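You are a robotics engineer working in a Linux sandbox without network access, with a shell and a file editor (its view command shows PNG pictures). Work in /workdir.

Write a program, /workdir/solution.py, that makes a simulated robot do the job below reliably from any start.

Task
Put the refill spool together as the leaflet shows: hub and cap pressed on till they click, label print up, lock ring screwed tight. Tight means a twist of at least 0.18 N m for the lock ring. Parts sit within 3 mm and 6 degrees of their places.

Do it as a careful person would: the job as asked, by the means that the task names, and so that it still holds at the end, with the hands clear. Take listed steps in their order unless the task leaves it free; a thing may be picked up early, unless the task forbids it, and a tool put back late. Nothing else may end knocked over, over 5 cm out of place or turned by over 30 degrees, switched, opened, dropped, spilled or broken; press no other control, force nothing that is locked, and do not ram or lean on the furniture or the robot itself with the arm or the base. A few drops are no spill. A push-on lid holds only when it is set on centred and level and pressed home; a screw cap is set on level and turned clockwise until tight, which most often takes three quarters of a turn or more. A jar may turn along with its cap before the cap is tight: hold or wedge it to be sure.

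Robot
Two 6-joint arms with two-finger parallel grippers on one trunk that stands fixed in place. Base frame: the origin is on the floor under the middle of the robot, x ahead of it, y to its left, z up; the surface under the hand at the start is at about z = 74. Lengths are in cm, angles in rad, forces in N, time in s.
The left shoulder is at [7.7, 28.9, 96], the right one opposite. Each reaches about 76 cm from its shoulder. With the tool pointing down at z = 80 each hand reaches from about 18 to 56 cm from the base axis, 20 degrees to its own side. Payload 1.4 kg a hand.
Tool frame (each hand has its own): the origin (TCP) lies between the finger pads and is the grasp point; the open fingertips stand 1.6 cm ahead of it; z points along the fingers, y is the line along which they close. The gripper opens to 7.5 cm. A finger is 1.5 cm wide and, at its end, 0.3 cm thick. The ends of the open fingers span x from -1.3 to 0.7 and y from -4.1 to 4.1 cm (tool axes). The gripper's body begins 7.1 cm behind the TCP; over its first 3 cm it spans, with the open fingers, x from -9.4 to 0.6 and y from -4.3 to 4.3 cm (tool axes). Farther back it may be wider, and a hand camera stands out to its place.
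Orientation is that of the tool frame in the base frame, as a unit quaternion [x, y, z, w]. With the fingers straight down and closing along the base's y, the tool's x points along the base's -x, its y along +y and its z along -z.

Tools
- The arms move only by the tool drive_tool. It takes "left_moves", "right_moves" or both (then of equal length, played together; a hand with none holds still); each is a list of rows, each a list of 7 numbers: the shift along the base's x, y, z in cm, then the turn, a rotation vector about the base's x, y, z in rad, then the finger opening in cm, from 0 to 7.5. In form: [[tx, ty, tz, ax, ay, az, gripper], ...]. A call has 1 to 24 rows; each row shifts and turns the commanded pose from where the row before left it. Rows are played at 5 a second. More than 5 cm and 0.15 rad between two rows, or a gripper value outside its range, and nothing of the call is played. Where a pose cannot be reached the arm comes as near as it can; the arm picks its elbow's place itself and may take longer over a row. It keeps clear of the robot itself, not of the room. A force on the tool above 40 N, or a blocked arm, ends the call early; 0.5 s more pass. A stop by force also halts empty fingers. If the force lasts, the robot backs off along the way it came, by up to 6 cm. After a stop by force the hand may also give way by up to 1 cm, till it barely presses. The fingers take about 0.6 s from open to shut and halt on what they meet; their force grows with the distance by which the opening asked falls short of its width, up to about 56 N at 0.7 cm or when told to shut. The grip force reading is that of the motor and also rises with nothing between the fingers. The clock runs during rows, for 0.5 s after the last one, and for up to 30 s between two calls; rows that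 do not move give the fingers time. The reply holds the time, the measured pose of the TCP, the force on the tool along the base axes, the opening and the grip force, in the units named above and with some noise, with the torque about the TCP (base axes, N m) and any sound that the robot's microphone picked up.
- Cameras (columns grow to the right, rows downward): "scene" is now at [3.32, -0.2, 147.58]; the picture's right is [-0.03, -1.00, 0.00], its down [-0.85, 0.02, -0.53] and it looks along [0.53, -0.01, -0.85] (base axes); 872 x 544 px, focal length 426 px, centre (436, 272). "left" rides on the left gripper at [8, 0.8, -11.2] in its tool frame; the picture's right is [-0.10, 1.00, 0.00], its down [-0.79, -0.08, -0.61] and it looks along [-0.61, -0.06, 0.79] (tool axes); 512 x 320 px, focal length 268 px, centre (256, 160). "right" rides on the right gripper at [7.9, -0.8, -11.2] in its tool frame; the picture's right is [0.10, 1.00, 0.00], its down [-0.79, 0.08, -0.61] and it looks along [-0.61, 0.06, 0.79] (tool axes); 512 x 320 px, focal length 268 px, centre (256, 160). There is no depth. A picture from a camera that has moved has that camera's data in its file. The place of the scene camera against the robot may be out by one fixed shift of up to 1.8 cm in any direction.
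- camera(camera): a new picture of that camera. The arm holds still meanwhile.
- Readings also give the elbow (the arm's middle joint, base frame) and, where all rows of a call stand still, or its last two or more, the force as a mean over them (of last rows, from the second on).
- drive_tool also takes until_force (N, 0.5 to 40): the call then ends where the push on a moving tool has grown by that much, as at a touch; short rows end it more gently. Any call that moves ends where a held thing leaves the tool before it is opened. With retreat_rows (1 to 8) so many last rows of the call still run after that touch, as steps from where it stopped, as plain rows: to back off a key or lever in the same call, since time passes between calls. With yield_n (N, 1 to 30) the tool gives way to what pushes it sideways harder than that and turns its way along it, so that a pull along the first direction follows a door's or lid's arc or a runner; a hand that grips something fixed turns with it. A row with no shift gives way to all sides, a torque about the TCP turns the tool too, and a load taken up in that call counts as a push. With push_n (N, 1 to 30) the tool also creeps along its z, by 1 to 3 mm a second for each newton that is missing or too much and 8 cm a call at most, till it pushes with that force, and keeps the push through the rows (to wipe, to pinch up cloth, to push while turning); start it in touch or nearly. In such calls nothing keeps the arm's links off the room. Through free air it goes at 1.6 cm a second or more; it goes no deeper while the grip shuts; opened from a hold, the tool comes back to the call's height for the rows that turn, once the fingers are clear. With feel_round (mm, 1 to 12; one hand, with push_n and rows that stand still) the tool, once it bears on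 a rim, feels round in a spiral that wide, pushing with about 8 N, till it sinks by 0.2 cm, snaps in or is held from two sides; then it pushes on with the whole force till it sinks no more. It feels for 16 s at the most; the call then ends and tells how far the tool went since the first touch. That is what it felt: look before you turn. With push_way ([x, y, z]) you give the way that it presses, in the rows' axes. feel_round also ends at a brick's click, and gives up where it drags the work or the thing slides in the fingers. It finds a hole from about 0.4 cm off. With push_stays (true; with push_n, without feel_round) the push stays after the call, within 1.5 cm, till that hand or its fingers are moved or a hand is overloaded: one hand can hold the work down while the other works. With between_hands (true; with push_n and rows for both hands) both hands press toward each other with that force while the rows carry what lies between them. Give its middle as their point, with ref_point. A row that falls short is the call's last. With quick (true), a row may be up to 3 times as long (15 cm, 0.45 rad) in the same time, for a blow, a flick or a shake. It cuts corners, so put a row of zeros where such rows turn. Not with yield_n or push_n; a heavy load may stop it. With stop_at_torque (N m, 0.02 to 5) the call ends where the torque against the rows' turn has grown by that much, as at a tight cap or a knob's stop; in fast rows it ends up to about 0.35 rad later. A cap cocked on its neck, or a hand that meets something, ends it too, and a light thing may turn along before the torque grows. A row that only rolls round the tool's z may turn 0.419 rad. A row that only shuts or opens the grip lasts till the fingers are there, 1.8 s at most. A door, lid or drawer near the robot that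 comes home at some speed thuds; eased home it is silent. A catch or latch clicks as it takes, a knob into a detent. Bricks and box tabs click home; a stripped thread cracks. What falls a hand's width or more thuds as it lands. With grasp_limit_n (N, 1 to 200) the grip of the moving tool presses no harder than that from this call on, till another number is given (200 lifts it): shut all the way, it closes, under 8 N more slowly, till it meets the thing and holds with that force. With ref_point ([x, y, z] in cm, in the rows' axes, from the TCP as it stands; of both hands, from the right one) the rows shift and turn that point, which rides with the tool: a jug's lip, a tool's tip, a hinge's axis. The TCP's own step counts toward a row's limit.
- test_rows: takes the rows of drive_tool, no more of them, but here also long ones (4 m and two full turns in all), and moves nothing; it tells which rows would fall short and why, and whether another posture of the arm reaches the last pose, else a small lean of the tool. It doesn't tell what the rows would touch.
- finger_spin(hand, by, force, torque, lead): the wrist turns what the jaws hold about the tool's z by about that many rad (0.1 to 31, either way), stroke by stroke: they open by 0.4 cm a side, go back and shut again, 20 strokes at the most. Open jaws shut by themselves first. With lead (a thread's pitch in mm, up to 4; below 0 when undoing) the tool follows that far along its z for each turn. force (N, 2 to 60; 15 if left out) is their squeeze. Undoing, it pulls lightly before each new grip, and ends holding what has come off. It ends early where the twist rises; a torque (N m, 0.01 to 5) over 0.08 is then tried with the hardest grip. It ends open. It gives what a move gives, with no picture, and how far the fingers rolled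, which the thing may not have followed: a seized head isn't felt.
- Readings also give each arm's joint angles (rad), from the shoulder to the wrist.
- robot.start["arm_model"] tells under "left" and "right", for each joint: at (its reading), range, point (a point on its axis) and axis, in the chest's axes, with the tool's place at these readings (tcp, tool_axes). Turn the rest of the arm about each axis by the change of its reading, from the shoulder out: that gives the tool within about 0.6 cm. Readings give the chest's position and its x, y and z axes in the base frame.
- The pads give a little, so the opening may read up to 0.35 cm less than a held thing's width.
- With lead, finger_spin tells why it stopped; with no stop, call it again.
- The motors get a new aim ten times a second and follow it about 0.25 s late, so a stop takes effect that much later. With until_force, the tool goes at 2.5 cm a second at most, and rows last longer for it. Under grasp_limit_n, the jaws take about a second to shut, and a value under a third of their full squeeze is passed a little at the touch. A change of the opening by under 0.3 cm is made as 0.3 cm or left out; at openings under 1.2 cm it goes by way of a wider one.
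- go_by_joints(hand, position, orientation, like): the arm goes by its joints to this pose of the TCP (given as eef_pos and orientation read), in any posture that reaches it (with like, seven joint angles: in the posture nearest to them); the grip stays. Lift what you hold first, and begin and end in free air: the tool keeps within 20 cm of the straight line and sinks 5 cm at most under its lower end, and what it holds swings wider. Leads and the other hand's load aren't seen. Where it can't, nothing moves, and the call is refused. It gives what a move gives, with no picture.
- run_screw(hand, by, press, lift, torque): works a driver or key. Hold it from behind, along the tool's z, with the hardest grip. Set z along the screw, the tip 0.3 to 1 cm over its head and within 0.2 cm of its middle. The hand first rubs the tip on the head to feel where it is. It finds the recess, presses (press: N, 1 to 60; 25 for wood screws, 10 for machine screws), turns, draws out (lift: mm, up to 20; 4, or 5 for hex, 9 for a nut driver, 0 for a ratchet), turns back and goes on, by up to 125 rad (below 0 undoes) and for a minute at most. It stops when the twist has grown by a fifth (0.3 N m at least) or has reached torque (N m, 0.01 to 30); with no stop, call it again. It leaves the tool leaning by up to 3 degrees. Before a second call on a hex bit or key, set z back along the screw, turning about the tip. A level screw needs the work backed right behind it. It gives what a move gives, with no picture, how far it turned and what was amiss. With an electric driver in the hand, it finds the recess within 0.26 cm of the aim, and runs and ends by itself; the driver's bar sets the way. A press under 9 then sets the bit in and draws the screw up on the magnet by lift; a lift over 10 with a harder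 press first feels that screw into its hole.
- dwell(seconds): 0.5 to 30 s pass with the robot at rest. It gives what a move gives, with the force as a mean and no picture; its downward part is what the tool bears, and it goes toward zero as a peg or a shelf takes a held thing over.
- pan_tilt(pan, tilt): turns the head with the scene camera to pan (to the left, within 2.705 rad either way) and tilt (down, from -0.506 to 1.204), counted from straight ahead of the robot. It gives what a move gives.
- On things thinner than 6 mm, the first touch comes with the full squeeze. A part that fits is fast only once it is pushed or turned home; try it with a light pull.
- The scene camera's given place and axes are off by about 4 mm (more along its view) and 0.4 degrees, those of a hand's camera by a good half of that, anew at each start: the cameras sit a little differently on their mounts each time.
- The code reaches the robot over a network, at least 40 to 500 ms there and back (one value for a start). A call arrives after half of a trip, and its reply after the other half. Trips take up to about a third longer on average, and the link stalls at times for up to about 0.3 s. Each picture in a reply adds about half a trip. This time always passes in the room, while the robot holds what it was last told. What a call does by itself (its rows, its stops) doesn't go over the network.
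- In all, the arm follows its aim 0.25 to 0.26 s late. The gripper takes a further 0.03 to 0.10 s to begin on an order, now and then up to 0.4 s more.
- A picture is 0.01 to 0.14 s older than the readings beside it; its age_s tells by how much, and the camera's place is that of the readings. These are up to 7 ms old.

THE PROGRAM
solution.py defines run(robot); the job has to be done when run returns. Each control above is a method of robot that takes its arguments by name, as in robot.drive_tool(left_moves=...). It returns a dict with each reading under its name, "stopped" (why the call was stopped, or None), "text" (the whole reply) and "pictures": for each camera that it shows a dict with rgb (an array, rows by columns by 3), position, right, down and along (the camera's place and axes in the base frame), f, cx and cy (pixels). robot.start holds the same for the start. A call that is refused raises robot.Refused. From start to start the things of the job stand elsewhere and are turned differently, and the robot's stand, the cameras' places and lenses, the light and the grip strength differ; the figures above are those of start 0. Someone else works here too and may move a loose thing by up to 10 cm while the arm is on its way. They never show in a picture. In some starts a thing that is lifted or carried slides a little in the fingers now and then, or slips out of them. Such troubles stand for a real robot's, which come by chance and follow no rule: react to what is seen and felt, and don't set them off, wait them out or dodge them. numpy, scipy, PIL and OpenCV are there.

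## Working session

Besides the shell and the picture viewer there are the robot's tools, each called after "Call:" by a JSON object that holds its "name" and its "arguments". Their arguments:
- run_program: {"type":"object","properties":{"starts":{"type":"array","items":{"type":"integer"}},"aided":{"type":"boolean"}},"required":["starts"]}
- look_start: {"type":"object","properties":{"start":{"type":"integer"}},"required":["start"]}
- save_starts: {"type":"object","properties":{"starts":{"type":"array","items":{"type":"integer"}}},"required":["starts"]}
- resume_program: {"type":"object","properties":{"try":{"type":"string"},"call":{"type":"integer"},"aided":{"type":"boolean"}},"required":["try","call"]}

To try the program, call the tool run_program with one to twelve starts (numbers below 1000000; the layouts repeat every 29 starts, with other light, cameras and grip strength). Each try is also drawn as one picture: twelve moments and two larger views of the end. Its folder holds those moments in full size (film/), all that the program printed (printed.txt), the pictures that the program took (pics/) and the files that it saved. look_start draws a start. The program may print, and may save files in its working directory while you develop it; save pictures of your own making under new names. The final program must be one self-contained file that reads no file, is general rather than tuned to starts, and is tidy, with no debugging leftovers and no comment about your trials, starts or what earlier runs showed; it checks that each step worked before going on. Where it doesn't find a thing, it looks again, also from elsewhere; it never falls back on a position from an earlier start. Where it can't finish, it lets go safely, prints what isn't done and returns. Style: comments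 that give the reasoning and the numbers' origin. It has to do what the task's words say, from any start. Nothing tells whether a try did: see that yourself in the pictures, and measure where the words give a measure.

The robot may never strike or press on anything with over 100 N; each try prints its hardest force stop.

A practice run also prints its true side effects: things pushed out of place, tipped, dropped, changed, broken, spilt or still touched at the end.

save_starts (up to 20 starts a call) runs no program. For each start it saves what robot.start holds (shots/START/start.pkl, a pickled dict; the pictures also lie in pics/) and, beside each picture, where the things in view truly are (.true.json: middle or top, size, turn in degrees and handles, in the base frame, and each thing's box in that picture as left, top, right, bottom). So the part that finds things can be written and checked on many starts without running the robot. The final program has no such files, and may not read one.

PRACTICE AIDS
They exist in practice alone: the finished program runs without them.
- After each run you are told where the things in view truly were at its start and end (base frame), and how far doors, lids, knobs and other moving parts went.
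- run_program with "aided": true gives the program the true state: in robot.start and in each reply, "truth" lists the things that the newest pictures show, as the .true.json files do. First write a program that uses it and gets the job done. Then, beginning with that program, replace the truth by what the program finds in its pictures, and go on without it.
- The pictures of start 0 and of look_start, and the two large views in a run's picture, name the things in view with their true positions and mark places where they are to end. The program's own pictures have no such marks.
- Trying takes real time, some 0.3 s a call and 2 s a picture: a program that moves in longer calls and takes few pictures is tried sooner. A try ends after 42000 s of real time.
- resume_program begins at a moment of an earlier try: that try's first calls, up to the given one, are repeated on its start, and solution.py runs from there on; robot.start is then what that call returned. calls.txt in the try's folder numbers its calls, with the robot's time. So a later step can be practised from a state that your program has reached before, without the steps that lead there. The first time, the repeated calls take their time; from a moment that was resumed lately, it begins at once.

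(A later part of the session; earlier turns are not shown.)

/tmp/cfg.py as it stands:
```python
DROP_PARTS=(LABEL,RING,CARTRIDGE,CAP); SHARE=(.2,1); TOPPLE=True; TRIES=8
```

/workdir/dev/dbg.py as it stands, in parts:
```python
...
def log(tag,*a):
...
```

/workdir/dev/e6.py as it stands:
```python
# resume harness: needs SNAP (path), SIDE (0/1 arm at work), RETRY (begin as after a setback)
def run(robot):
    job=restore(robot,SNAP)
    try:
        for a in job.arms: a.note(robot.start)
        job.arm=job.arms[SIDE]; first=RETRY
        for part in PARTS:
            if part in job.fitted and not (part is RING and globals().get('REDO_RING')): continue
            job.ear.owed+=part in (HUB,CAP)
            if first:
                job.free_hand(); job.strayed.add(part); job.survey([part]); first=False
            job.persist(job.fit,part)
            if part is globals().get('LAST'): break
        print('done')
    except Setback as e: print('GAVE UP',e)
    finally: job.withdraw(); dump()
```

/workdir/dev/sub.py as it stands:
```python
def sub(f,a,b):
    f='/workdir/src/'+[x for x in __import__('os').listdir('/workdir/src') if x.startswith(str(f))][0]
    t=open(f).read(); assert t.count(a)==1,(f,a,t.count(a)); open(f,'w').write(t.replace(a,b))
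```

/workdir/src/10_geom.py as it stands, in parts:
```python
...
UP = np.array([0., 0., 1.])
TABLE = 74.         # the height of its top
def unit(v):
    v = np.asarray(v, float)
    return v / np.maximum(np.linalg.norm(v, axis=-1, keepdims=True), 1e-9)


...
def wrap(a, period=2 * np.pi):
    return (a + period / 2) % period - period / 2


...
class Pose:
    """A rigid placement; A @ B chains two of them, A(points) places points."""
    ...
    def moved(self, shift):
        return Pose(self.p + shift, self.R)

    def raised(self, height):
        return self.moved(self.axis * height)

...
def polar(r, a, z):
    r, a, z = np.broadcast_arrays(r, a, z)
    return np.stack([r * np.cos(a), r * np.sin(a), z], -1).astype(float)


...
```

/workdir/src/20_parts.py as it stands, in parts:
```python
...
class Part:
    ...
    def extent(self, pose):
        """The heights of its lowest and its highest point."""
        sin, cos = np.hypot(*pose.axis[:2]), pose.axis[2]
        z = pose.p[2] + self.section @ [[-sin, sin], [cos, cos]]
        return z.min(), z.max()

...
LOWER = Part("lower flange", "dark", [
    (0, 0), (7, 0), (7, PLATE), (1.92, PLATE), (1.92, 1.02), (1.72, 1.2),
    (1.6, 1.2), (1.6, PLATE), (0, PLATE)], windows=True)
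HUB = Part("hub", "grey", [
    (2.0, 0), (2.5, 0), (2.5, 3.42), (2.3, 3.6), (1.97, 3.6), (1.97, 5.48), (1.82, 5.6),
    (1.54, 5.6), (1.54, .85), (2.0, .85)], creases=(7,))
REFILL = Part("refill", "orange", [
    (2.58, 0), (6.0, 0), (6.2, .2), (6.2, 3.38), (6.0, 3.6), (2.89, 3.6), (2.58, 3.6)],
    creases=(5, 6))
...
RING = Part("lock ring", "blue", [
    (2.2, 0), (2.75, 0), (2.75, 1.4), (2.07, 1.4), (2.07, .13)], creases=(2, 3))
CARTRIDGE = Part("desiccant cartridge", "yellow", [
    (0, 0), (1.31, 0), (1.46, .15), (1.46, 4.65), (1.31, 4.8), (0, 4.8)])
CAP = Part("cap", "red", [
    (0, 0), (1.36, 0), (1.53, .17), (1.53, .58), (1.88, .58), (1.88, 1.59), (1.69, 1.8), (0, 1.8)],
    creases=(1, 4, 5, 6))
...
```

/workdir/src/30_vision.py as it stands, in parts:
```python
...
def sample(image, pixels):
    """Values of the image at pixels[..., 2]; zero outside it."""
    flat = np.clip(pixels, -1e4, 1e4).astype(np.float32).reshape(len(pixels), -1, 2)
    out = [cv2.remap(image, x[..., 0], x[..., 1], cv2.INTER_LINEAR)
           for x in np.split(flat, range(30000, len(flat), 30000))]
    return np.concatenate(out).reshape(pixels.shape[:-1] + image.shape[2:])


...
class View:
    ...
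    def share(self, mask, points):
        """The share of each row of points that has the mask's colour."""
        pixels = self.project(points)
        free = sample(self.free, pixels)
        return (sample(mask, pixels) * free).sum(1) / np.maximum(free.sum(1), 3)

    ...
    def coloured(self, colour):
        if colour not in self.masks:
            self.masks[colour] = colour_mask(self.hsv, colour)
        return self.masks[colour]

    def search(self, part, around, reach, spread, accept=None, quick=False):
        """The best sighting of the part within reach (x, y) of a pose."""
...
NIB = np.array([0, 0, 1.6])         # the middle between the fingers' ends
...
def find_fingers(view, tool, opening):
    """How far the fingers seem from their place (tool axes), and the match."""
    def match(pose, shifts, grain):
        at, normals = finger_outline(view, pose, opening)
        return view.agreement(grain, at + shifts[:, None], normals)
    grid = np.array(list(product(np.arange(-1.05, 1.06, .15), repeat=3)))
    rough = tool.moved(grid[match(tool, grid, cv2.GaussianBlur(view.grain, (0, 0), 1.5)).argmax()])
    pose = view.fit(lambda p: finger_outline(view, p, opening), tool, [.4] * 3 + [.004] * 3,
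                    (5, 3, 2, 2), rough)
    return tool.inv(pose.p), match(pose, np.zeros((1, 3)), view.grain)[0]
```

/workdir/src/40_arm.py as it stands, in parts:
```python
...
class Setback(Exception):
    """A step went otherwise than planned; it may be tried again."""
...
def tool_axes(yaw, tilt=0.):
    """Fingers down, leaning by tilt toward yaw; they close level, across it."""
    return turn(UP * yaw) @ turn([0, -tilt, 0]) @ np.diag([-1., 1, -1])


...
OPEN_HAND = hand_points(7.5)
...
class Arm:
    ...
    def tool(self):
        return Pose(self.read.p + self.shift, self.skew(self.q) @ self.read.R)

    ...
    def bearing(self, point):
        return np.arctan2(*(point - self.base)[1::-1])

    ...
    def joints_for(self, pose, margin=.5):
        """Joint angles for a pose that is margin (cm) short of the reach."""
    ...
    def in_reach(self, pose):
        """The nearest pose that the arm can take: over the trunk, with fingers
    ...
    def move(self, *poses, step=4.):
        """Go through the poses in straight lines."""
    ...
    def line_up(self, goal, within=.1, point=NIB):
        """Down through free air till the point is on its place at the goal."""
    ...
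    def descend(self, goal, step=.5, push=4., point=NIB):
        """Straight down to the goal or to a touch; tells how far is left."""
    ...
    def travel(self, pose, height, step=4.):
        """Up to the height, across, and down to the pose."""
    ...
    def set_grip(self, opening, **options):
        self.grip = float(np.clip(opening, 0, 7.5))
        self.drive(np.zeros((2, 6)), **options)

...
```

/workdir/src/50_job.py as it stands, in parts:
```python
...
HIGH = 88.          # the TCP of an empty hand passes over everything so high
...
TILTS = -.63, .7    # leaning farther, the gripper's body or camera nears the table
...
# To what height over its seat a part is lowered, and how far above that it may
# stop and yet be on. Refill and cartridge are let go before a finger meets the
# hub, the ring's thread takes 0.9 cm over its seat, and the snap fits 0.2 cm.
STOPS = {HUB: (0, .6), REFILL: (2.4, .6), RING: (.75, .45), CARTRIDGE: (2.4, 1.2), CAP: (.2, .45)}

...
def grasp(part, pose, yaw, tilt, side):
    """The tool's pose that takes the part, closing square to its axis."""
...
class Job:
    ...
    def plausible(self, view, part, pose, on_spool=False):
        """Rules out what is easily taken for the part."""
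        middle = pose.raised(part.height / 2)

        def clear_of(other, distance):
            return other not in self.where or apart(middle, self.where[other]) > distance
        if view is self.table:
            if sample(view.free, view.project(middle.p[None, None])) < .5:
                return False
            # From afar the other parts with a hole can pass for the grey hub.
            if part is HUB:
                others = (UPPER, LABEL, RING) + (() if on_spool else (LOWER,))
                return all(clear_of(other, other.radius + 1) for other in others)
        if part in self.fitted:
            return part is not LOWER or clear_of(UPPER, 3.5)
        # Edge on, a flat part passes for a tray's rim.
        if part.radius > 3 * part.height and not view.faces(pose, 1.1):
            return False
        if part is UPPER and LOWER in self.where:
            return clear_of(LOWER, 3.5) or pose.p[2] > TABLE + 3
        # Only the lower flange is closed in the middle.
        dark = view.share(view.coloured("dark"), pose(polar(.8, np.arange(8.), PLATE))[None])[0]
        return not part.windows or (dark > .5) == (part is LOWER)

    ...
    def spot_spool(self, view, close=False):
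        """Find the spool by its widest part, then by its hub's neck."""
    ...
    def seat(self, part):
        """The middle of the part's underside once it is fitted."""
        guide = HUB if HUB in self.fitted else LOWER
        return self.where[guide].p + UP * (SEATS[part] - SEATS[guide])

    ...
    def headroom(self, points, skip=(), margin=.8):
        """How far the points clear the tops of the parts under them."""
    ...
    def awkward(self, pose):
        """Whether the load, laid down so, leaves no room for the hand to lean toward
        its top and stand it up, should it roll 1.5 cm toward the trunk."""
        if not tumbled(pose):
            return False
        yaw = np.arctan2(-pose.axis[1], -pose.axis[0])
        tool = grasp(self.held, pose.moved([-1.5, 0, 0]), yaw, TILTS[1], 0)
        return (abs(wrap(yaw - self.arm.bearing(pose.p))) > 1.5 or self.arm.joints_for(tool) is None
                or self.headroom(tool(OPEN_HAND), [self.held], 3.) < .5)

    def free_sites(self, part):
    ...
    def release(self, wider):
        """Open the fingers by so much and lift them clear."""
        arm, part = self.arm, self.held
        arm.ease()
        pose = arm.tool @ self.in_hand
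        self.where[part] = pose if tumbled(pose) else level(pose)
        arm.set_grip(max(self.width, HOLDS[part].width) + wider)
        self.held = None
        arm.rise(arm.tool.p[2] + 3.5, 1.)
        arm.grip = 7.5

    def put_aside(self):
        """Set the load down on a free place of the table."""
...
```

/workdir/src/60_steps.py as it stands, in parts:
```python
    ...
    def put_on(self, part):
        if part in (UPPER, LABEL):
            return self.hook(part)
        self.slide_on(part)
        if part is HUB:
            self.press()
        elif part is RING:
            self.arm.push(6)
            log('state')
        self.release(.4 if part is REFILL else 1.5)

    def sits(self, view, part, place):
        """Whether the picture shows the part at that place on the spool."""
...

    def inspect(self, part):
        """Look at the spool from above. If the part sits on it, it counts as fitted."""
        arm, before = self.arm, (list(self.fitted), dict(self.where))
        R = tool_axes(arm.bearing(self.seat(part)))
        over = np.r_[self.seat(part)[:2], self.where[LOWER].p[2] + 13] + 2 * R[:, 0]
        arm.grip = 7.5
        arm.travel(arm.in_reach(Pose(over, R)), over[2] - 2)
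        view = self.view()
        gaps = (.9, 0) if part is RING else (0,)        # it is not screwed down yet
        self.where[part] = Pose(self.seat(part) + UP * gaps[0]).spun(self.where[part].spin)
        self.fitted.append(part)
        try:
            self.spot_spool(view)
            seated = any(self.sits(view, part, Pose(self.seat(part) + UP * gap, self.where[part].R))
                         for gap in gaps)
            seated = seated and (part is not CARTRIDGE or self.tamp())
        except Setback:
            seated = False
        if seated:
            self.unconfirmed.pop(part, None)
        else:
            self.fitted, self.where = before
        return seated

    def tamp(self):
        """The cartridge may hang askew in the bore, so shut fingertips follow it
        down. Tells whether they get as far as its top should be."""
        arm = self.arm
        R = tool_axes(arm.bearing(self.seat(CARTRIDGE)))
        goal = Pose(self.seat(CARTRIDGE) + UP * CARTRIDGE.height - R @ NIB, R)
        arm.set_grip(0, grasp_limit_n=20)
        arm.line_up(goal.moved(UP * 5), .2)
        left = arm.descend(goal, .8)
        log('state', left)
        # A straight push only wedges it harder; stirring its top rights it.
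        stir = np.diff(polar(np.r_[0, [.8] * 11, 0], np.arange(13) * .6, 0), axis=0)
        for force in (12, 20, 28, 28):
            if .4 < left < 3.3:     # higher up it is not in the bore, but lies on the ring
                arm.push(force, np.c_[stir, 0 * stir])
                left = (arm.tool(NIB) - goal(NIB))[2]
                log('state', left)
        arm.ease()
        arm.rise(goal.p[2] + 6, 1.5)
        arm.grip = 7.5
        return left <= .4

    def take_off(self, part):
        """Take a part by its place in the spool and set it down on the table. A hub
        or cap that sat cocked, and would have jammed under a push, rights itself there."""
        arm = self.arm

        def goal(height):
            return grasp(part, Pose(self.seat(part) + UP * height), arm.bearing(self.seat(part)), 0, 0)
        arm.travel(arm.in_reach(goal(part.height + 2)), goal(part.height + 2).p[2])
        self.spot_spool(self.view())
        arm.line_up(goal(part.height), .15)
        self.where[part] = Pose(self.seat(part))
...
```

```bash
cd /workdir && cat > /tmp/nib.py <<'E'
import glob,re,os
for run in ('034','037','038','041','042'):
  for d in sorted(glob.glob(f'/workdir/runs/{run}*')):
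    try: L=open(d+'/debug.txt').read().split('\n')
    except: continue
    up=None
    for i,l in enumerate(L):
        if ' spot upper' in l: up=float(re.search(r's\d\.\d\d \[(.*?)\]',l).group(1).split()[2])
        if ' aim desicc' in l:
            z=float(re.search(r'p\[(.*?)\]',L[i+1]).group(1).split()[2])
            nxt=[x for x in L[i+2:i+5] if 'spot upper' in x]
            print(os.path.basename(d),'nib over ring top %.2f'%(z-1.6-(up+2.0)),L[i+1].split()[3],re.search(r'F\[.*?\]',L[i+1]).group(0),nxt[0][:60] if nxt else '')
E
python3 /tmp/nib.py; grep -n "" runs/041_start62/debug.txt | sed -n '/^[0-9]*:9[3-9][0-9] /p;/^[0-9]*:10[0-9][0-9] /p' | cut -c1-170 | head -60
```

```text
034_start20 nib over ring top 0.39 -0.03 F[-1.   1.5  1.6] 581 l spot upper  true [33.5 -0.9 78.2] t0 s0.92 [33.52 -3.0
034_start21 nib over ring top 0.21 0.02 F[-0.4  1.1  0. ] 544 l spot upper  true [31.7  5.  78.2] t0 s0.86 [32.8   3.4
034_start22 nib over ring top -0.27 0.07 F[-1.3  1.2  1.6] 539 l spot upper  true [33.   2.8 78.2] t0 s0.86 [31.96  2.3
034_start23 nib over ring top 0.04 0.02 F[-0.5  0.5  1.6] 578 l spot upper  true [35.8 -0.3 78.2] t0 s0.88 [36.6   0.5
034_start24 nib over ring top 1.13 0.21 F[-0.6  0.3  4.4] 585 l spot upper  true [33.2 -4.  78.2] t0 s0.87 [34.03 -3.7
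034_start25 nib over ring top 0.08 0.04 F[-1.7  0.9  0.1] 735 l spot upper  true [33.3 -3.7 78.2] t0 s0.89 [33.95 -4.1
034_start26 nib over ring top -0.06 -0.07 F[0.6 0.2 1.5] 882 l spot upper  true [32.9  8.3 78.2] t0 s0.87 [32.37  9.0
034_start27 nib over ring top 0.48 0.1 F[-2.   1.   2.1] 616 l spot upper  true [34.7 12.  78.2] t0 s0.87 [33.27 12.4
034_start28 nib over ring top 0.41 -0.08 F[ 0.1  0.1 -0.5] 610 l spot upper  true [34.7  5.3 78.2] t0 s0.87 [33.16  4.5
037_start1 nib over ring top -0.12 0.07 F[-1.6  0.9  1.2] 536 l spot upper  true [33.5  5.4 78.2] t0 s0.89 [34.58  5.8
037_start11 nib over ring top -0.04 -0.1 F[-2.2  1.1 -0.3] 539 l spot upper  true [33.8  9.4 78.2] t0 s0.89 [34.24  9.7
037_start12 nib over ring top 2.97 3.3 F[-1.4  2.   6.5] 559 l spot upper  true [33.5 -4.  78.2] t0 s0.90 [34.27 -2.6
037_start12 nib over ring top -0.13 0.17 F[-3.   2.3  5. ] 580 l spot upper  true [32.9 -4.2 78.2] t0 s0.86 [33.63 -2.7
037_start15 nib over ring top -0.03 -0.11 F[-3.   2.4  0.3] 580 l spot upper  true [31.2 -0.8 78.2] t0 s0.84 [32.26 -1.4
037_start16 nib over ring top -0.05 0.06 F[-2.6  1.1  0.5] 536 l spot upper  true [33.9  9.9 78.2] t0 s0.86 [32.85  8.9
037_start17 nib over ring top -0.12 0.33 F[-1.5  2.2  5.5] 573 l spot upper  true [30.9  5.7 78.2] t0 s0.89 [32.17  4.8
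037_start18 nib over ring top 0.54 0.51 F[-1.9  3.7  4.8] 564 l spot upper  true [34.7  4.  78.2] t0 s0.92 [33.08  3.3
037_start18 nib over ring top 0.11 0.06 F[ 0.  -0.4  0.7] 581 l spot upper  true [34.7  4.  78.2] t0 s0.86 [33.    3.5
037_start26 nib over ring top -0.03 0.09 F[-1.9  2.1  0.4] 509 l spot upper  true [33.2 -1.  78.2] t0 s0.83 [32.95  0.0
037_start27 nib over ring top -0.10 0.14 F[-4.2  2.7  5. ] 737 l spot upper  true [34.7 12.3 78.2] t0 s0.88 [33.26 12.6
037_start4 nib over ring top 0.28 0.02 F[-1.6  0.3  0.1] 601 l spot upper  true [32.7  5.  78.2] t0 s0.89 [33.78  4.9
037_start8 nib over ring top -0.10 0.04 F[-1.5  1.7 -0.3] 533 l spot upper  true [33.4 -1.9 78.2] t0 s0.90 [32.56 -2.8
037_start9 nib over ring top -0.06 0.15 F[-1.5  0.9 -0.1] 538 l spot upper  true [34.5  1.7 78.2] t0 s0.87 [32.94  1.8
038_start31 nib over ring top 2.06 3.24 F[-2.   2.1  4.5] 780 l spot upper  true [32.6  1.7 78.2] t0 s0.94 [33.27  2.7
038_start31 nib over ring top 2.26 3.6 F[-0.6  0.4  5.1] 799 l spot upper  true [32.6  1.7 78.2] t0 s0.95 [33.23  2.8
038_start31 nib over ring top 2.26 3.85 F[-1.   1.4  5.1] 819 l spot upper  true [32.6  1.7 78.2] t0 s0.96 [33.1   2.6
038_start31 nib over ring top 2.22 2.65 F[-0.3  1.9  4.4] 835 l spot upper  true [32.6  1.7 78.2] t0 s0.97 [33.27  2.6
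038_start31 nib over ring top 2.12 2.53 F[-2.3  2.9  5.6] 
038_start31 nib over ring top 0.05 -0.0 F[-1.1  0.6 -0.2] 915 l spot upper  true [32.6  1.7 78.2] t0 s0.89 [33.64  2.2
038_start32 nib over ring top 3.07 3.07 F[-3.9  2.5  7.6] 769 l spot upper  true [31.4  4.2 78.2] t0 s0.89 [32.53  4.6
038_start32 nib over ring top 1.30 2.01 F[1.  2.  5.3] 791 l spot upper  true [31.   4.3 78.2] t0 s0.86 [31.95  4.6
038_start32 nib over ring top 1.27 1.99 F[0.  1.5 6.8] 811 l spot upper  true [29.9  4.8 78.2] t0 s0.80 [31.12  5.0
038_start32 nib over ring top 3.24 6.24 F[ 0.1 -1.   0.2] 882 l spot upper  true [29.9  4.8 78.2] t0 s0.89 [31.11  5.0
038_start32 nib over ring top 3.17 6.2 F[-0.1  0.6  0.7] 
038_start32 nib over ring top 0.06 0.09 F[-1.6  3.  -0.2] 981 l spot upper  true [29.9  4.8 78.2] t0 s0.87 [30.94  5.3
038_start34 nib over ring top -0.28 -0.11 F[-2.8  2.6  0.3] 963 l spot upper  true [32.5  4.3 78.2] t0 s0.89 [32.45  4.0
038_start35 nib over ring top -0.23 0.02 F[-1.4  0.   2.2] 925 l spot upper  true [34.1 -2.4 78.2] t0 s0.86 [33.82 -1.0
038_start36 nib over ring top -0.13 0.15 F[-1.1  0.   0.8] 873 l spot upper  true [34.4 11.  78.2] t0 s0.90 [33.59 10.9
038_start43 nib over ring top 1.95 3.97 F[-4.1 -0.3  5.2] 817 l spot upper  true [36.8  4.5 78.2] t0 s0.92 [36.34  5.5
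038_start43 nib over ring top 2.22 4.75 F[-0.2 -1.3  6.1] 830 l spot upper  true [36.9  4.5 78.2] t0 s0.93 [36.6   5.5
038_start43 nib over ring top 1.02 3.17 F[-2.7  1.5  4.3] 850 l spot upper  true [38.9  5.7 78.2] t0 s0.87 [38.59  6.4
038_start43 nib over ring top 1.74 4.55 F[-2.9 -0.8  6.9] 863 l spot upper  true [39.3  5.9 78.2] t0 s0.90 [39.02  7.0
038_start43 nib over ring top 2.14 5.08 F[-3.5 -1.8  7.3] 
038_start48 nib over ring top -0.15 0.01 F[-1.4  0.3 -0.3] 910 l spot upper  true [31.7 -3.4 78.2] t0 s0.87 [32.89 -4.2
041_start59 nib over ring top 0.07 0.07 F[-1.2  1.1  0.3] 902 l spot upper  true [32.   5.6 78.2] t0 s0.86 [33.02  4.7
041_start60 nib over ring top -0.02 -0.01 F[-1.4  2.5  1.1] 859 l spot upper  true [32.9  3.7 78.2] t0 s0.87 [33.24  1.3
041_start61 nib over ring top -0.12 0.11 F[-2.2  3.4  0. ] 850 l spot upper  true [35.8  3.5 78.2] t0 s0.87 [34.8   2.2
041_start62 nib over ring top 0.30 0.03 F[ 0.   0.  -0.9] 960 l spot upper  true [33.2 39.9 78.2] t0 s0.84 [33.66 40.8
041_start63 nib over ring top -0.05 -0.05 F[-1.4  1.1 -0.2] 902 l spot upper  true [33.4  5.3 78.2] t0 s0.84 [34.16  4.5
041_start64 nib over ring top 0.02 0.08 F[ 1.  -1.1  1.2] 826 l spot upper  true [32.9 -4.9 78.2] t0 s0.89 [33.4  -4.0
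041_start67 nib over ring top 0.06 0.02 F[-1.7 -2.  -0.1] 916 r spot upper  true [34.5 -0.9 78.2] t0 s0.91 [35.02  0. 
041_start68 nib over ring top 0.02 0.12 F[-2.   2.5  0.4] 1098 l spot upper  true [35.   2.7 78.2] t0 s0.86 [33.97  2.
041_start69 nib over ring top -0.16 -0.02 F[-1.3  0.2  1.2] 1015 l spot upper  true [34.   8.1 78.2] t0 s0.87 [34.69  7.
042_start58 nib over ring top 0.17 0.02 F[-1.4  1.5  0.1] 1270 l spot upper  true [33.4  2.6 78.2] t0 s0.87 [33.42  2.
042_start62 nib over ring top -0.14 -0.11 F[-2.2  1.3  0.4] 827 l spot upper  true [34.4  4.3 78.2] t0 s0.87 [34.58  4.7
042_start65 nib over ring top -0.24 -0.06 F[-2.5  1.   0.7] 914 l spot upper  true [30.9  9.5 83.2] t3 s0.32 [32.43  6.0
042_start70 nib over ring top -0.13 -0.09 F[-2.   2.7 -0.8] 730 l spot upper  true [33.4 -5.7 78.2] t0 s0.85 [34.38 -6.3
042_start71 nib over ring top -0.09 -0.01 F[-1.7  0.9  0.4] 660 l spot upper  true [33.9  3.2 78.2] t0 s0.89 [33.47  4. 
042_start72 nib over ring top -0.10 -0.05 F[ 1.2 -0.3  0.4] 757 l spot upper  true [34.9  5.8 78.2] t0 s0.90 [34.87  6.6
042_start74 nib over ring top -0.20 0.09 F[-1.1  1.7  1.3] 672 l spot upper  true [33.7 11.2 78.2] t0 s0.88 [33.18 11.9
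042_start76 nib over ring top -0.11 0.1 F[-1.1  0.2  0.5] 810 l spot upper  true [34.3  5.7 78.2] t0 s0.85 [34.74  5.3
299:932 l state [0.27 0.05 0.08] p[37.09 27.93 79.21] F[-2.2 -0.6  1.1] Tz 0.02 op 5.1 gf 0.1 
300:934 l shut p[37.09 27.96 79.19] F[-1.5  0.   0.8] Tz 0.01 op 2.76 gf 17.4 
301:936 l load desicc true [36.4 27.  76.3] t180 s0.92 [36.98 27.8  76.41] lean[-0.98 -0.9 ] [-0.09 -0.04 -0.02]
302:940 l load desicc true [33.4 39.7 83.3] t179 s0.78 [33.74 40.66 83.12] lean[3.11 0.43] [-0.02  0.02  0.24]
303:940 l spot upper  true [33.2 39.9 78.2] t0 s0.86 [33.51 40.97 78.13] lean[ 0.1  -0.16]
304:940 l neck hub true [33.3 39.9 74.4] t0 s0.71 [33.66 40.99 74.32] lean[ 0.01 -0.01]
305:943 l load desicc true [33.2 40.1 81.6] t178 s0.86 [33.7  41.14 81.65] lean[-0.26 -0.5 ] [ 0.04 -0.   -0.08]
306:943 l spot upper  true [33.2 39.9 78.2] t0 s0.86 [33.66 40.95 78.18] lean[ 0.04 -0.21]
307:943 l neck hub true [33.3 39.9 74.4] t0 s0.70 [33.8  40.96 74.38] lean[-0.  0.]
308:946 l load desicc true [33.2 40.  80.8] t178 s0.86 [33.69 40.98 80.86] lean[-0.5   0.34] [ 0.03 -0.01 -0.11]
309:946 l spot upper  true [33.2 39.9 78.2] t0 s0.88 [33.63 40.89 78.16] lean[ 0.02 -0.24]
310:946 l neck hub true [33.3 39.9 74.4] t0 s0.70 [33.76 40.92 74.36] lean[ 0.01 -0.  ]
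311:947 l aim desicc believed [-0.03  0.04  6.43] true [-0.1  0.1  6.4] err 0.09 lean [-0.15  0.26] t178
312:955 l state 0.03 p[34.1  41.03 82.06] F[ 0.   0.  -0.9] Tz 0.02 op 2.76 gf 17.1 
313:960 l spot upper  true [33.2 39.9 78.2] t0 s0.84 [33.66 40.89 78.17] lean[ 0.13 -0.39]
314:960 l neck hub true [33.3 39.9 74.4] t0 s0.96 [33.77 40.88 74.37] lean[-0.   -0.01]
315:960 l cover 1.0
316:972 l state 0.1 p[34.02 41.02 80.86] F[-1.1 -0.5  1.2] Tz 0.02 op 0.0 gf 0.0 
318:973 l STEP cap true [ 63.3 -11.7  74. ] t0
319:979 r spot cap true [ 63.3 -11.7  74. ] t0 s0.89 [ 63.75 -10.96  73.88] lean[-0.11  0.03]
320:982 r spot cap true [ 63.3 -11.7  74. ] t0 s0.86 [ 63.72 -10.83  73.81] lean[-0.06 -0.02]
321:984 r grasp [ 0.31  0.56 -1.  ]
322:986 r state [ 0.05 -0.01 -0.09] p[ 62.96 -11.09  76.47] F[-4.4 -1.9  0.1] Tz 0.0 op 5.97 gf 0.1 
323:988 r shut p[ 63.03 -11.03  76.46] F[1.1 0.4 0.9] Tz 0.01 op 3.6 gf 55.3 
324:991 r load cap true [ 63.6 -11.7  76.9] t1 s0.76 [ 64.09 -10.68  76.84] lean[-1.23 -0.3 ] [-0.05 -0.   -0.02]
325:991 r aside 0.54 False
326:995 r load cap true [28.  -4.5 76.7] t0 s0.88 [28.42 -3.94 76.39] lean[ 0.54 -0.13] [-0.03  0.01  0.01]
327:999 r SETBACK the right arm was stopped: stopped in row 1 (right hand): the held thing left the tool; the commanded pose is now the measured one
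328:1006 r spot upper  true [33.2 39.9 78.2] t0 s0.79 [33.72 40.61 78.27] lean[ 0.21 -0.02]
329:1006 r survey cap true [28.6 -4.4 74. ] t0 s0.94 [28.81 -3.82 74.39] lean[-0.17  0.07]
330:1009 l spot cap true [28.6 -4.4 74. ] t0 s0.90 [28.41 -4.32 74.06] lean[-1.08  2.51]
331:1012 l spot cap true [28.6 -4.4 74. ] t0 s0.89 [28.28 -4.4  74.13] lean[-0.4   1.83]
332:1015 l grasp [-1.  0. -1.]
333:1017 l state [-0.17  0.04 -0.07] p[28.11 -4.36 76.77] F[-2.3  2.   0. ] Tz 0.0 op 6.09 gf 0.1 
334:1019 l shut p[28.29 -4.55 76.68] F[-0.7  1.1  0. ] Tz -0.02 op 3.6 gf 58.6 
335:1021 l load cap true [28.3 -4.3 76. ] t1 s0.85 [28.05 -4.19 76.3 ] lean[0.36 0.13] [ 0.12 -0.01 -0.07]
336:1026 l DROP cap true [23.7  6.6 74. ] t180 0.19
337:1026 l SETBACK test drop
338:1033 l spot upper  true [33.2 39.9 78.2] t0 s0.79 [33.72 40.6  78.28] lean[0.22 0.01]
339:1033 l survey cap true [23.7  6.6 74. ] t180 s0.90 [24.02  7.16 76.  ] lean[-1.54 -0.06]
340:1037 l spot cap true [23.7  6.6 74. ] t180 s0.78 [23.47  6.74 75.97] lean[-0.04 -3.28]
341:1041 l spot cap true [23.7  6.6 74. ] t180 s0.73 [23.73  6.87 76.16] lean[ 0.17 -1.47]
342:1043 l grasp [-1.68  0.7  -1.  ]
343:1047 l state [ 0.05 -0.01  0.22] p[23.84  7.41 75.97] F[-2.1  2.7  5.5] Tz 0.03 op 6.0 gf 0.1 
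344:1049 l shut p[24.08  7.16 75.95] F[-1.9  1.7  3. ] Tz -0.05 op 3.63 gf 57.5 
345:1051 l load cap true [24.1  6.5 76.4] t180 s0.86 [24.05  6.74 78.59] lean[-0.03 -1.33] [-0.04 -0.01  0.11]
346:1051 l aside -2.47 False
347:1055 l load cap true [35.6 24.6 76.2] t104 s0.83 [36.12 24.65 78.76] lean[-41.13  37.58] [ 0.03  0.   -0.04]
348:1069 l spot cap true [37.5 22.6 74. ] t0 s0.96 [37.25 23.16 74.02] lean[ 0.   -0.06]
349:1073 l spot cap true [37.5 22.6 74. ] t0 s0.93 [37.82 23.15 74.05] lean[-2.24  0.31]
350:1077 l spot cap true [37.5 22.6 74. ] t0 s0.94 [37.85 23.22 74.05] lean[-1.47 -0.08]
351:1079 l grasp [ 0.01  0.   -1.  ]
352:1081 l state [0.06 0.03 0.02] p[37.91 23.25 76.77] F[0.3 0.3 0.4] Tz 0.02 op 6.0 gf 0.0 
353:1083 l shut p[37.89 23.23 76.77] F[-1.2  0.1  2.2] Tz 0.0 op 3.63 gf 59.4 
354:1085 l load cap true [37.4 22.6 76.2] t0 s0.70 [37.81 23.23 76.25] lean[-1.06 -0.7 ] [-0.    0.02  0.04]
355:1089 l load cap true [33.5 39.5 83.2] t2 s0.67 [33.82 40.56 83.46] lean[-0.04  0.32] [ 0.07  0.02 -0.08]
356:1089 l spot upper  true [33.2 39.9 78.2] t0 s0.87 [33.58 40.98 78.14] lean[ 0.06 -0.2 ]
357:1089 l neck hub true [33.3 39.9 74.4] t0 s0.92 [33.67 40.98 74.34] lean[ 0. -0.]
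358:1091 l load cap true [33.5 40.  81.4] t2 s0.68 [33.79 41.01 81.8 ] lean[0.81 1.19] [ 0.1  -0.02 -0.13]
359:1091 l spot upper  true [33.2 39.9 78.2] t0 s0.87 [33.58 41.03 78.16] lean[ 0.11 -0.3 ]
```

```bash
cd /workdir && awk '/upper  true \[3[0-9.]* +3[0-9]\./{print NR; exit}' runs/041_start62/debug.txt; n=$(awk '/upper  true \[3[0-9.]* +3[0-9]\./{print NR; exit}' runs/041_start62/debug.txt); sed -n "$((n-30)),$((n+2))p" runs/041_start62/debug.txt | cut -c1-190
```

```text
133
276 r aside -0.02 False
279 r load upper  true [53.4 -4.9 75.6] t3 s0.89 [53.72 -3.98 76.14] lean[ 2.97 -1.24] [ 0.04 -0.01  0.11]
292 r spot upper  true [53.6 -4.6 74. ] t0 s0.96 [54.05 -4.   74.06] lean[-0.33  0.1 ]
298 l spot upper  true [53.6 -4.6 74. ] t0 s0.95 [53.96 -4.32 74.14] lean[0.34 0.49]
302 l spot upper  true [53.6 -4.6 74. ] t0 s0.93 [54.25 -4.02 74.33] lean[0.16 0.59]
306 l grasp [ 1.12 -0.35  1.  ]
316 l state [ 0.08 -0.14 -0.15] p[50.48 -1.69 75.87] F[-4.   1.1  4.6] Tz 0.03 op 6.06 gf 0.0 
318 l shut p[50.73 -1.76 75.95] F[-2.9  0.9  4. ] Tz 0.01 op 4.8 gf 59.7 
320 l SETBACK the left arm was stopped: stopped in row 1 (left hand): the held thing left the tool; the commanded pose is now the measured one
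328 l spot refill true [32.4 37.6 74.4] t0 s0.94 [32.83 38.12 74.72] lean[0.06 0.11]
328 l survey upper  true [55.8 -3.3 74. ] t0 s0.95 [55.6  -2.72 74.81] lean[ 1.14 -0.16]
331 l spot upper  true [55.8 -3.3 74. ] t0 s0.93 [56.18 -2.7  74.15] lean[0.03 0.22]
338 l spot upper  true [55.8 -3.3 74. ] t0 s0.93 [56.27 -2.7  74.29] lean[-0.22  0.09]
344 l grasp [-0.35  0.42  1.  ]
349 l state [ 0.04 -0.   -0.06] p[57.25  1.8  75.92] F[-0.8  0.   3.9] Tz 0.0 op 6.06 gf 0.1 
351 l shut p[57.48  1.63 75.92] F[-2.3  0.8  2.6] Tz 0.04 op 4.74 gf 54.9 
354 l load upper  true [55.4 -3.  77. ] t0 s0.88 [55.85 -2.41 77.41] lean[-0.47  0.17] [-0.03  0.03  0.12]
360 l DROP upper  true [33.2 26.5 73.6] t19 0.87
360 l SETBACK test drop
367 l spot refill true [32.4 37.6 74.4] t0 s0.80 [32.85 38.16 74.68] lean[0.33 0.39]
367 l survey upper  true [33.2 26.5 73.6] t19 s0.77 [33.69 27.25 76.34] lean[  0.56 -19.17]
371 l spot upper  true [33.2 26.5 73.6] t19 s0.76 [33.31 27.25 76.17] lean[  1.02 -18.67]
374 l spot upper  true [33.2 26.5 73.6] t19 s0.85 [33.09 27.23 75.99] lean[  1.64 -18.54]
377 l grasp [-1.63 -0.35 -1.  ]
387 l state [ 0.24 -0.03 -0.81] p[28.83 26.84 76.9 ] F[ 0.2 -0.6  4.6] Tz -0.02 op 6.09 gf 0.0 
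389 l shut p[28.82 26.87 76.85] F[0.7 1.1 3.7] Tz 0.08 op 5.07 gf 57.6 
392 l load upper  true [33.3 25.5 75.8] t18 s0.70 [33.24 26.23 78.3 ] lean[ -2.4  -16.94] [-0.75 -0.16 -0.16]
396 l load upper  true [37.2 45.9 83.1] t1 s0.94 [37.4  46.88 83.17] lean[0.24 0.53] [ 0.01 -0.   -0.01]
396 l spot refill true [32.4 37.6 74.4] t0 s0.90 [32.51 38.68 74.44] lean[ 0.29 -0.03]
396 l neck hub true [32.4 37.5 74.4] t0 s0.88 [32.5  38.56 74.42] lean[ 0.01 -0.03]
399 l load upper  true [32.3 38.  81.6] t1 s0.87 [32.54 38.64 81.67] lean[-0.26 -0.36] [-0.   -0.01 -0.01]
399 l through hub true [32.4 37.5 74.4] t0 s0.85 [32.59 38.1  74.43] lean[-0. -0.] [ 0.09 -0.46 -0.01]
402 l load upper  true [32.4 37.6 80. ] t8 s0.87 [32.62 38.35 81.16] lean[3.49 7.67] [ 0.01 -0.   -0.01]
```

```bash
cd /workdir && sed -n "28,100p" runs/041_start62/debug.txt | cut -c1-190
```

```text
 68 l spot hub true [42.9 36.6 74.4] t0 s0.57 [ 40.21 -10.34  74.61] lean[-20.22  -7.41]
 72 l spot hub true [42.9 36.6 74.4] t0 s0.52 [ 40.52 -10.07  74.13] lean[-26.59 -12.36]
 77 l spot hub true [42.9 36.6 74.4] t0 s0.54 [ 50.02 -24.45  79.41] lean[ 7.22 56.02]
 84 r spot hub true [42.9 36.6 74.4] t0 s0.55 [ 56.08 -25.31  74.44] lean[-1.99  1.68]
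 88 r spot hub true [42.9 36.6 74.4] t0 s0.63 [ 68.11 -18.54  77.78] lean[ -0.98 -33.33]
 92 r spot hub true [42.9 36.6 74.4] t0 s0.62 [ 69.87 -10.52  77.56] lean[-20.51 -27.75]
 92 r SETBACK the hub cannot be taken where it lies
 99 r spot lower  true [32.4 36.9 74. ] t0 s0.87 [32.82 37.6  74.12] lean[ 0.06 -0.26]
 99 r survey hub true [42.9 36.6 74.4] t0 s0.76 [42.7  36.54 75.79] lean[ 0.1  -0.19]
102 l spot hub true [42.9 36.6 74.4] t0 s0.74 [43.26 37.58 74.53] lean[ 0.24 -0.75]
105 l spot hub true [42.9 36.6 74.4] t0 s0.80 [43.29 37.7  74.36] lean[ 0.02 -0.57]
107 l grasp [ 0.16  0.   -1.  ]
114 l state [ 0.06  0.05 -0.09] p[43.35 37.75 77.67] F[-1.4  0.1 -0.2] Tz -0.04 op 7.47 gf 0.1 
116 l shut p[43.39 37.68 77.53] F[-1.2 -1.1  0.5] Tz 0.04 op 4.86 gf 56.0 
118 l load hub true [42.8 36.7 76.5] t0 s0.86 [43.19 37.66 76.48] lean[ 0.43 -0.54] [0.01 0.04 0.15]
123 l DROP hub true [36.9 35.2 74.4] t0 0.54
123 l SETBACK test drop
131 l spot lower  true [32.4 36.9 74. ] t0 s0.69 [32.96 37.81 73.57] lean[ 0.53 -0.55]
131 l survey hub true [36.9 35.2 74.4] t0 s0.73 [37.32 35.75 74.73] lean[-0.07 -0.35]
134 l spot hub true [36.9 35.2 74.4] t0 s0.83 [37.57 36.27 74.32] lean[ 0.05 -0.33]
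137 l spot hub true [36.9 35.2 74.4] t0 s0.83 [37.55 36.35 74.25] lean[ 0.03 -0.25]
140 l grasp [ 0.91  0.   -1.  ]
147 l state [ 0.06  0.07 -0.04] p[37.61 36.42 77.61] F[-0.5 -0.4 -0.1] Tz -0.01 op 7.5 gf 0.1 
149 l shut p[37.81 36.43 77.54] F[-1.1 -0.5  0.7] Tz -0.05 op 4.86 gf 56.0 
151 l load hub true [37.2 35.2 76.8] t0 s0.84 [37.66 36.26 77.09] lean[-0.26 -0.84] [ 0.17 -0.06 -0.34]
155 l load hub true [32.5 36.9 77.7] t0 s0.84 [32.83 37.71 77.96] lean[-0.85 -0.41] [ 0.08 -0.01 -0.16]
155 l spot lower  true [32.4 36.9 74. ] t0 s0.94 [32.79 37.81 73.91] lean[ 0.15 -0.63]
157 l load hub true [32.4 36.9 76.6] t0 s0.85 [32.82 37.78 76.38] lean[ 0.45 -0.44] [-0.09 -0.02  0.29]
157 l spot lower  true [32.4 36.9 74. ] t0 s0.96 [32.76 37.84 73.87] lean[ 0.3 -0.4]
160 l load hub true [32.3 36.8 75.8] t1 s0.87 [32.66 37.83 75.6 ] lean[ 0.97 -0.24] [-0.03 -0.    0.12]
160 l spot lower  true [32.4 36.9 74. ] t0 s0.95 [32.72 37.9  73.87] lean[ 0.29 -0.3 ]
165 l aim hub believed [0.05 0.05 1.16] true [0.1 0.1 1.1] err 0.07 lean [0.59 0.02] t1
168 l state 0.12 p[33.01 37.84 77.61] F[-1.  -1.   4.4] Tz -0.01 op 4.83 gf 55.9 
169 l press p[33.   37.91 77.53] F[-1.6 -0.7  9.6] Tz 0.01 op 4.83 gf 55.8 
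170 HEARD snap
170 l press p[33.   37.9  77.31] F[-1.2  0.2 17.5] Tz 0.03 op 4.83 gf 56.0 heard: snap
177 l spot lower  true [32.3 36.9 74. ] t0 s0.92 [32.67 37.91 73.93] lean[ 0.03 -0.39]
177 l inspect hub true [32.3 36.9 74.4] t0 s0.80 [32.61 37.91 74.56] lean[ 0.2  -0.74] [-0.06 -0.01  0.23]
SNAP 177
177 l STEP refill true [55.9 36.7 74.4] t0
181 l spot refill true [55.9 36.7 74.4] t0 s0.94 [56.43 37.65 74.44] lean[ 0.02 -0.67]
184 l spot refill true [55.9 36.7 74.4] t0 s0.74 [56.3  37.78 74.82] lean[-1.13  0.73]
185 l grasp [0.88 0.   1.  ]
188 l state [ 0.1   0.14 -0.11] p[53.08 40.65 78.71] F[-3.8 -0.6  0.3] Tz 0.0 op 5.49 gf 0.1 
190 l shut p[53.06 40.56 78.75] F[-0.6 -0.4  0.3] Tz 0.07 op 3.57 gf 58.7 
193 l load refill true [55.8 36.9 75.4] t5 s0.94 [56.13 37.95 76.33] lean[5.27 1.78] [-0.06  0.05  0.57]
198 l DROP refill true [41.5 34.3 74.3] t7 0.63
198 l SETBACK test drop
205 l spot lower  true [32.3 36.9 74. ] t0 s0.76 [32.73 37.62 74.04] lean[ 0.19 -0.39]
205 l survey refill true [41.5 34.3 74.3] t7 s0.89 [42.45 35.4  74.32] lean[ 1.47 -0.31]
208 l spot refill true [41.5 34.3 74.3] t7 s0.93 [41.81 35.08 75.01] lean[ 5.21 -1.02]
212 l spot refill true [41.5 34.3 74.3] t7 s0.94 [41.77 35.09 75.07] lean[ 6.8  -0.91]
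215 l grasp [ 0.13  0.   -1.  ]
219 l state [-0.28  0.04 -0.13] p[42.31 30.78 78.86] F[-1.5  0.5  0. ] Tz 0.03 op 5.49 gf 0.2 
221 l shut p[42.48 30.83 78.85] F[-1.7 -0.2 -0.2] Tz -0.01 op 3.66 gf 55.7 
224 l load refill true [41.8 34.4 76.6] t7 s0.93 [41.97 35.13 77.48] lean[ 6.96 -0.76] [-0.12 -0.02  0.04]
228 l load refill true [31.1 45.5 82.7] t1 s0.94 [31.6  46.61 83.06] lean[0.04 0.26] [-0.05 -0.01  0.04]
228 l spot lower  true [32.3 36.9 74. ] t0 s0.84 [32.62 38.17 73.94] lean[ 0.32 -0.34]
230 l load refill true [32.2 37.5 81.2] t1 s0.95 [32.77 38.26 81.5 ] lean[-0.53  0.31] [-0.03  0.    0.02]
230 l through hub true [32.3 36.9 74.4] t0 s0.77 [32.93 37.78 74.36] lean[-0.  0.] [ 0.3  -0.38  0.02]
239 l load refill true [32.6 37.  78.6] t2 s0.94 [32.99 37.82 78.9 ] lean[2.43 0.41] [-0. -0.  0.]
239 l through hub true [32.3 36.9 74.4] t0 s0.90 [32.98 37.93 74.21] lean[-0.   -0.01] [ 0.05  0.15 -0.15]
243 l aim refill believed [ 0.04 -0.05  4.28] true [0.3 0.1 3.7] err 0.30 lean [2.53 0.53] t2
247 l state -0.06 p[33.53 33.67 80.52] F[-0.4 -0.2 -1.2] Tz 0.06 op 3.66 gf 55.3 
253 l spot refill true [32.4 37.6 74.4] t0 s0.94 [32.86 38.49 74.46] lean[-0.11 -0.24]
253 l neck hub true [32.4 37.5 74.4] t0 s0.82 [32.89 38.4  74.43] lean[ 0.02 -0.  ]
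253 l inspect refill true [32.4 37.6 74.4] t0 s0.95 [32.86 38.49 74.46] lean[-0.13 -0.3 ] [-0.03  0.1   0.  ]
SNAP 253
253 l STEP upper  true [ 56.7 -29.4  76.2] t0
259 r spot upper  true [ 56.7 -29.4  76.2] t0 s0.82 [ 56.91 -28.52  76.04] lean[0.01 0.54]
262 r spot upper  true [ 56.7 -29.4  76.2] t0 s0.81 [ 56.95 -28.72  76.1 ] lean[0.01 0.73]
265 r grasp [-0.99  0.   -1.  ]
271 r state [-0.05  0.07 -0.12] p[ 53.09 -31.14  77.58] F[-6.1  0.7  6. ] Tz 0.06 op 6.09 gf 0.0 
```

```bash
cd /workdir && cp -r src /tmp/src_bak9 && cat > /tmp/ed.py <<'E'
exec(open('dev/sub.py').read())
# A: the cartridge is let go inside the ring's opening
sub(50,'''# stop and yet be on. Refill and cartridge are let go before a finger meets the
# hub, the ring's thread takes 0.9 cm over its seat, and the snap fits 0.2 cm.
STOPS = {HUB: (0, .6), REFILL: (2.4, .6), RING: (.75, .45), CARTRIDGE: (2.4, 1.2), CAP: (.2, .45)}''',
'''# stop and yet be on. Refill and cartridge are let go before a finger meets the
# hub, the ring's thread takes 0.9 cm over its seat, and the snap fits 0.2 cm.
STOPS = {HUB: (0, .6), REFILL: (2.4, .6), RING: (.75, .45), CARTRIDGE: (2.6, 1.), CAP: (.2, .45)}''')
sub(60,'''        self.release(.4 if part is REFILL else 1.5)
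''','''        # Opened wide inside the refill or the ring, the fingers would lift it.
        self.release(.4 if part in (REFILL, CARTRIDGE) else 1.5)
''')
# B: second look
sub(60,'''    def inspect(self, part):
        """Look at the spool from above. If the part sits on it, it counts as fitted."""
        arm, before = self.arm, (list(self.fitted), dict(self.where))
        R = tool_axes(arm.bearing(self.seat(part)))
        over = np.r_[self.seat(part)[:2], self.where[LOWER].p[2] + 13] + 2 * R[:, 0]
        arm.grip = 7.5
        arm.travel(arm.in_reach(Pose(over, R)), over[2] - 2)
        view = self.view()
''','''    def look_down(self):
        """A picture of the spool from 13 cm over its foot."""
        arm, foot = self.arm, self.where[LOWER].p
        R = tool_axes(arm.bearing(foot))
        arm.grip = 7.5
        arm.travel(arm.in_reach(Pose(foot + UP * 13 + 2 * R[:, 0], R)), foot[2] + 11)
        return self.view()

    def inspect(self, part):
        """Look at the spool from above. If the part sits on it, it counts as fitted."""
        view, before = self.look_down(), (list(self.fitted), dict(self.where))
''')
sub(60,'''            seated = seated and (part is not CARTRIDGE or self.tamp())
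''','''            seated = seated and (part is not CARTRIDGE or self.tamp() and self.ring_is_bare())
''')
sub(60,'''        arm.grip = 7.5
        return left <= .4
''','''        return left <= .4

    def ring_is_bare(self):
        """The fingertips may slip past a cartridge that lies across the hub's
        mouth, but that one covers a good part of the ring's top."""
        view = self.look_down()
        self.spot_spool(view)
        top = self.where[RING](polar(2.4, np.arange(24) * np.pi / 12, RING.height))
        log('bare', view.share(view.coloured(CARTRIDGE.colour), top[None])[0])
        return (view.share(view.coloured(CARTRIDGE.colour), top[None])[0] < .08
                and self.sits(view, CARTRIDGE, self.where[CARTRIDGE]))
''')
# C: the leaflet's drawings
sub(50,'''        if view is self.table:
            if sample(view.free''','''        # So far off, what stands clear of the table is a drawing on the leaflet.
        if middle.p[0] > 68 and part.extent(pose)[0] > TABLE + 1.5:
            return False
        if view is self.table:
            if sample(view.free''')
# D: room to stand a part up
sub(50,'''        its top and stand it up, should it roll 1.5 cm toward the trunk."""''','''        its top and stand it up, should it roll by 2 cm."""''')
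sub(50,'''        tool = grasp(self.held, pose.moved([-1.5, 0, 0]), yaw, TILTS[1], 0)
        return (abs(wrap(yaw - self.arm.bearing(pose.p))) > 1.5 or self.arm.joints_for(tool) is None
                or self.headroom(tool(OPEN_HAND), [self.held], 3.) < .5)
''','''        tool = grasp(self.held, pose, yaw, TILTS[1], 0)
        return (abs(wrap(yaw - self.arm.bearing(pose.p))) > 1.5
                or self.arm.joints_for(tool.moved([-2, 0, 0])) is None
                or self.headroom(tool(OPEN_HAND), [self.held], 4.5) < .5)
''')
# E: draw out
sub(50,'''                return tool
        raise Setback(f"the {part.name} cannot be taken where it lies")
''','''                return tool
        if self.fitted and part.radius < 3:
            self.draw_out(part)
        raise Setback(f"the {part.name} cannot be taken where it lies")

    def draw_out(self, part):
        """A small part that lies against the spool leaves no room for a proper grasp.
        It is pinched anyhow, the fingers closing along the rim, and drawn away."""
        arm = self.arm
        middle = np.r_[self.where[part].raised(part.height / 2).p[:2], TABLE + 1]
        off = (middle - self.where[LOWER].p) * [1, 1, 0]
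        if not LOWER.radius < np.linalg.norm(off) < LOWER.radius + 5:
            return
        for tilt, aside in product((0, .35, .7), (0, np.pi, .3, -.3, np.pi + .3, np.pi - .3)):
            R = tool_axes(np.arctan2(off[1], off[0]) + aside, tilt)
            goal = Pose(middle + .4 * unit(off) - R @ NIB, R)
            if (self.headroom(goal(OPEN_HAND), [part]) > .3 and all(
                    arm.joints_for(goal.moved(step)) is not None for step in (0, UP * 7, 5 * unit(off)))):
                log('draw', [tilt, aside])
                arm.grip = 7.5
                arm.travel(goal.moved(UP * 7), HIGH)
                arm.line_up(goal.moved(UP * 5.5), .2)
                if arm.descend(goal, .7) < 1:
                    arm.set_grip(0, grasp_limit_n=12)
                    arm.move(arm.tool.moved(5 * unit(off) + UP * .7), step=1.)
                    arm.set_grip(7.5)
                return
''')
E
python3 /tmp/ed.py && cat dev/build.py dev/final.py && python3 - <<'E'
import glob,json
# how far out do parts start?
mx=0
for f in glob.glob('/workdir/shots/*/pics/000_scene*.true.json'):
    d=json.load(open(f))
    for t in (d if isinstance(d,list) else d.get('things',[])):
        if t['name'] in ('label ring','upper flange'): mx=max(mx,t['centre'][0])
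print(mx)
E
```

```text
"""python3 dev/build.py [main file]: joins src/[0-8]*.py and an optional experiment into solution.py"""
import glob,sys
t=''.join(open(f).read() for f in sorted(glob.glob('/workdir/src/[0-8]*.py')))
for f in sys.argv[1:]: t+='\n\n'+open(f).read()
open('/workdir/solution.py','w').write(t)
"""python3 dev/final.py: the hand-in program, src without its log lines"""
import glob,re
t=''.join(open(f).read() for f in sorted(glob.glob('/workdir/src/[0-8]*.py')))
t=re.sub(r'(?m)^ *log\(.*\n','',t); assert 'log(' not in t
open('/workdir/solution.py','w').write(t); compile(t,'s','exec')
61.8
```

```bash
cd /workdir && python3 - <<'E'
exec(open('dev/sub.py').read())
sub(60,'''        return left <= .4
''','''        arm.grip = 7.5
        return left <= .4
''')
E
cat > dev/e7.py <<'E'
# resume harness: CASES = [(run dir, call, snapshot call, side, last part)], picked by the robot's clock
_r6=run
def run(robot):
    global SNAP,SIDE,RETRY,LAST
    def gap(c):
        L=pickle.load(open(f'/workdir/runs/{c[0]}/log.pkl','rb'))
        r=[x[2] for x in L[:c[1]] if 'left_eef_pos' in x[2]][-1]
        return sum(np.linalg.norm(np.array(r[k])-robot.start[k]) for k in ('left_eef_pos','right_eef_pos'))
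    c=min(CASES,key=gap); SNAP=f'/workdir/runs/{c[0]}/snap{c[2]}.pkl'; SIDE=c[3]; LAST=c[4]; RETRY=True
    _r6(robot)
E
ls runs/042_start58/*.pkl; sed -n '833,837p' runs/042_start77/calls.txt | cut -c1-150;  sed -n '587,591p' runs/042_start66/calls.txt | cut -c1-150; grep SNAP runs/042_start58/debug.txt
echo "TRIES=4; CASES=[('042_start77',835,808,0,CARTRIDGE),('042_start66',589,565,0,CARTRIDGE),('042_start58',456,433,1,RING)]" > /tmp/cfg.py; python3 dev/build.py dev/dbg.py dev/e6.py /tmp/cfg.py dev/e7.py
```

```text
runs/042_start58/fits.pkl
runs/042_start58/log.pkl
runs/042_start58/snap109.pkl
runs/042_start58/snap1155.pkl
runs/042_start58/snap1284.pkl
runs/042_start58/snap1415.pkl
runs/042_start58/snap23.pkl
runs/042_start58/snap303.pkl
runs/042_start58/snap354.pkl
runs/042_start58/snap436.pkl
runs/042_start58/snap62.pkl
833 1275.7 s drive_tool
834 1277.1 s drive_tool
835 1280.1 s drive_tool
836 1281.5 s drive_tool
837 1282.8 s drive_tool
587 906.8 s drive_tool
588 908.2 s drive_tool
589 911.2 s drive_tool
590 912.6 s drive_tool
591 914.0 s drive_tool
SNAP 23
SNAP 62
SNAP 109
SNAP 303
SNAP 354
SNAP 436
SNAP 1155
SNAP 1284
SNAP 1415
```

```bash
cd /workdir && echo "TRIES=4; CASES=[('042_start77',835,808,0,CARTRIDGE),('042_start66',589,565,0,CARTRIDGE),('042_start58',456,436,1,RING)]" > /tmp/cfg.py; python3 dev/build.py dev/dbg.py dev/e6.py /tmp/cfg.py dev/e7.py; python3 -c "import ast;ast.parse(open('/workdir/solution.py').read())"
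```

```text
(no output)
```

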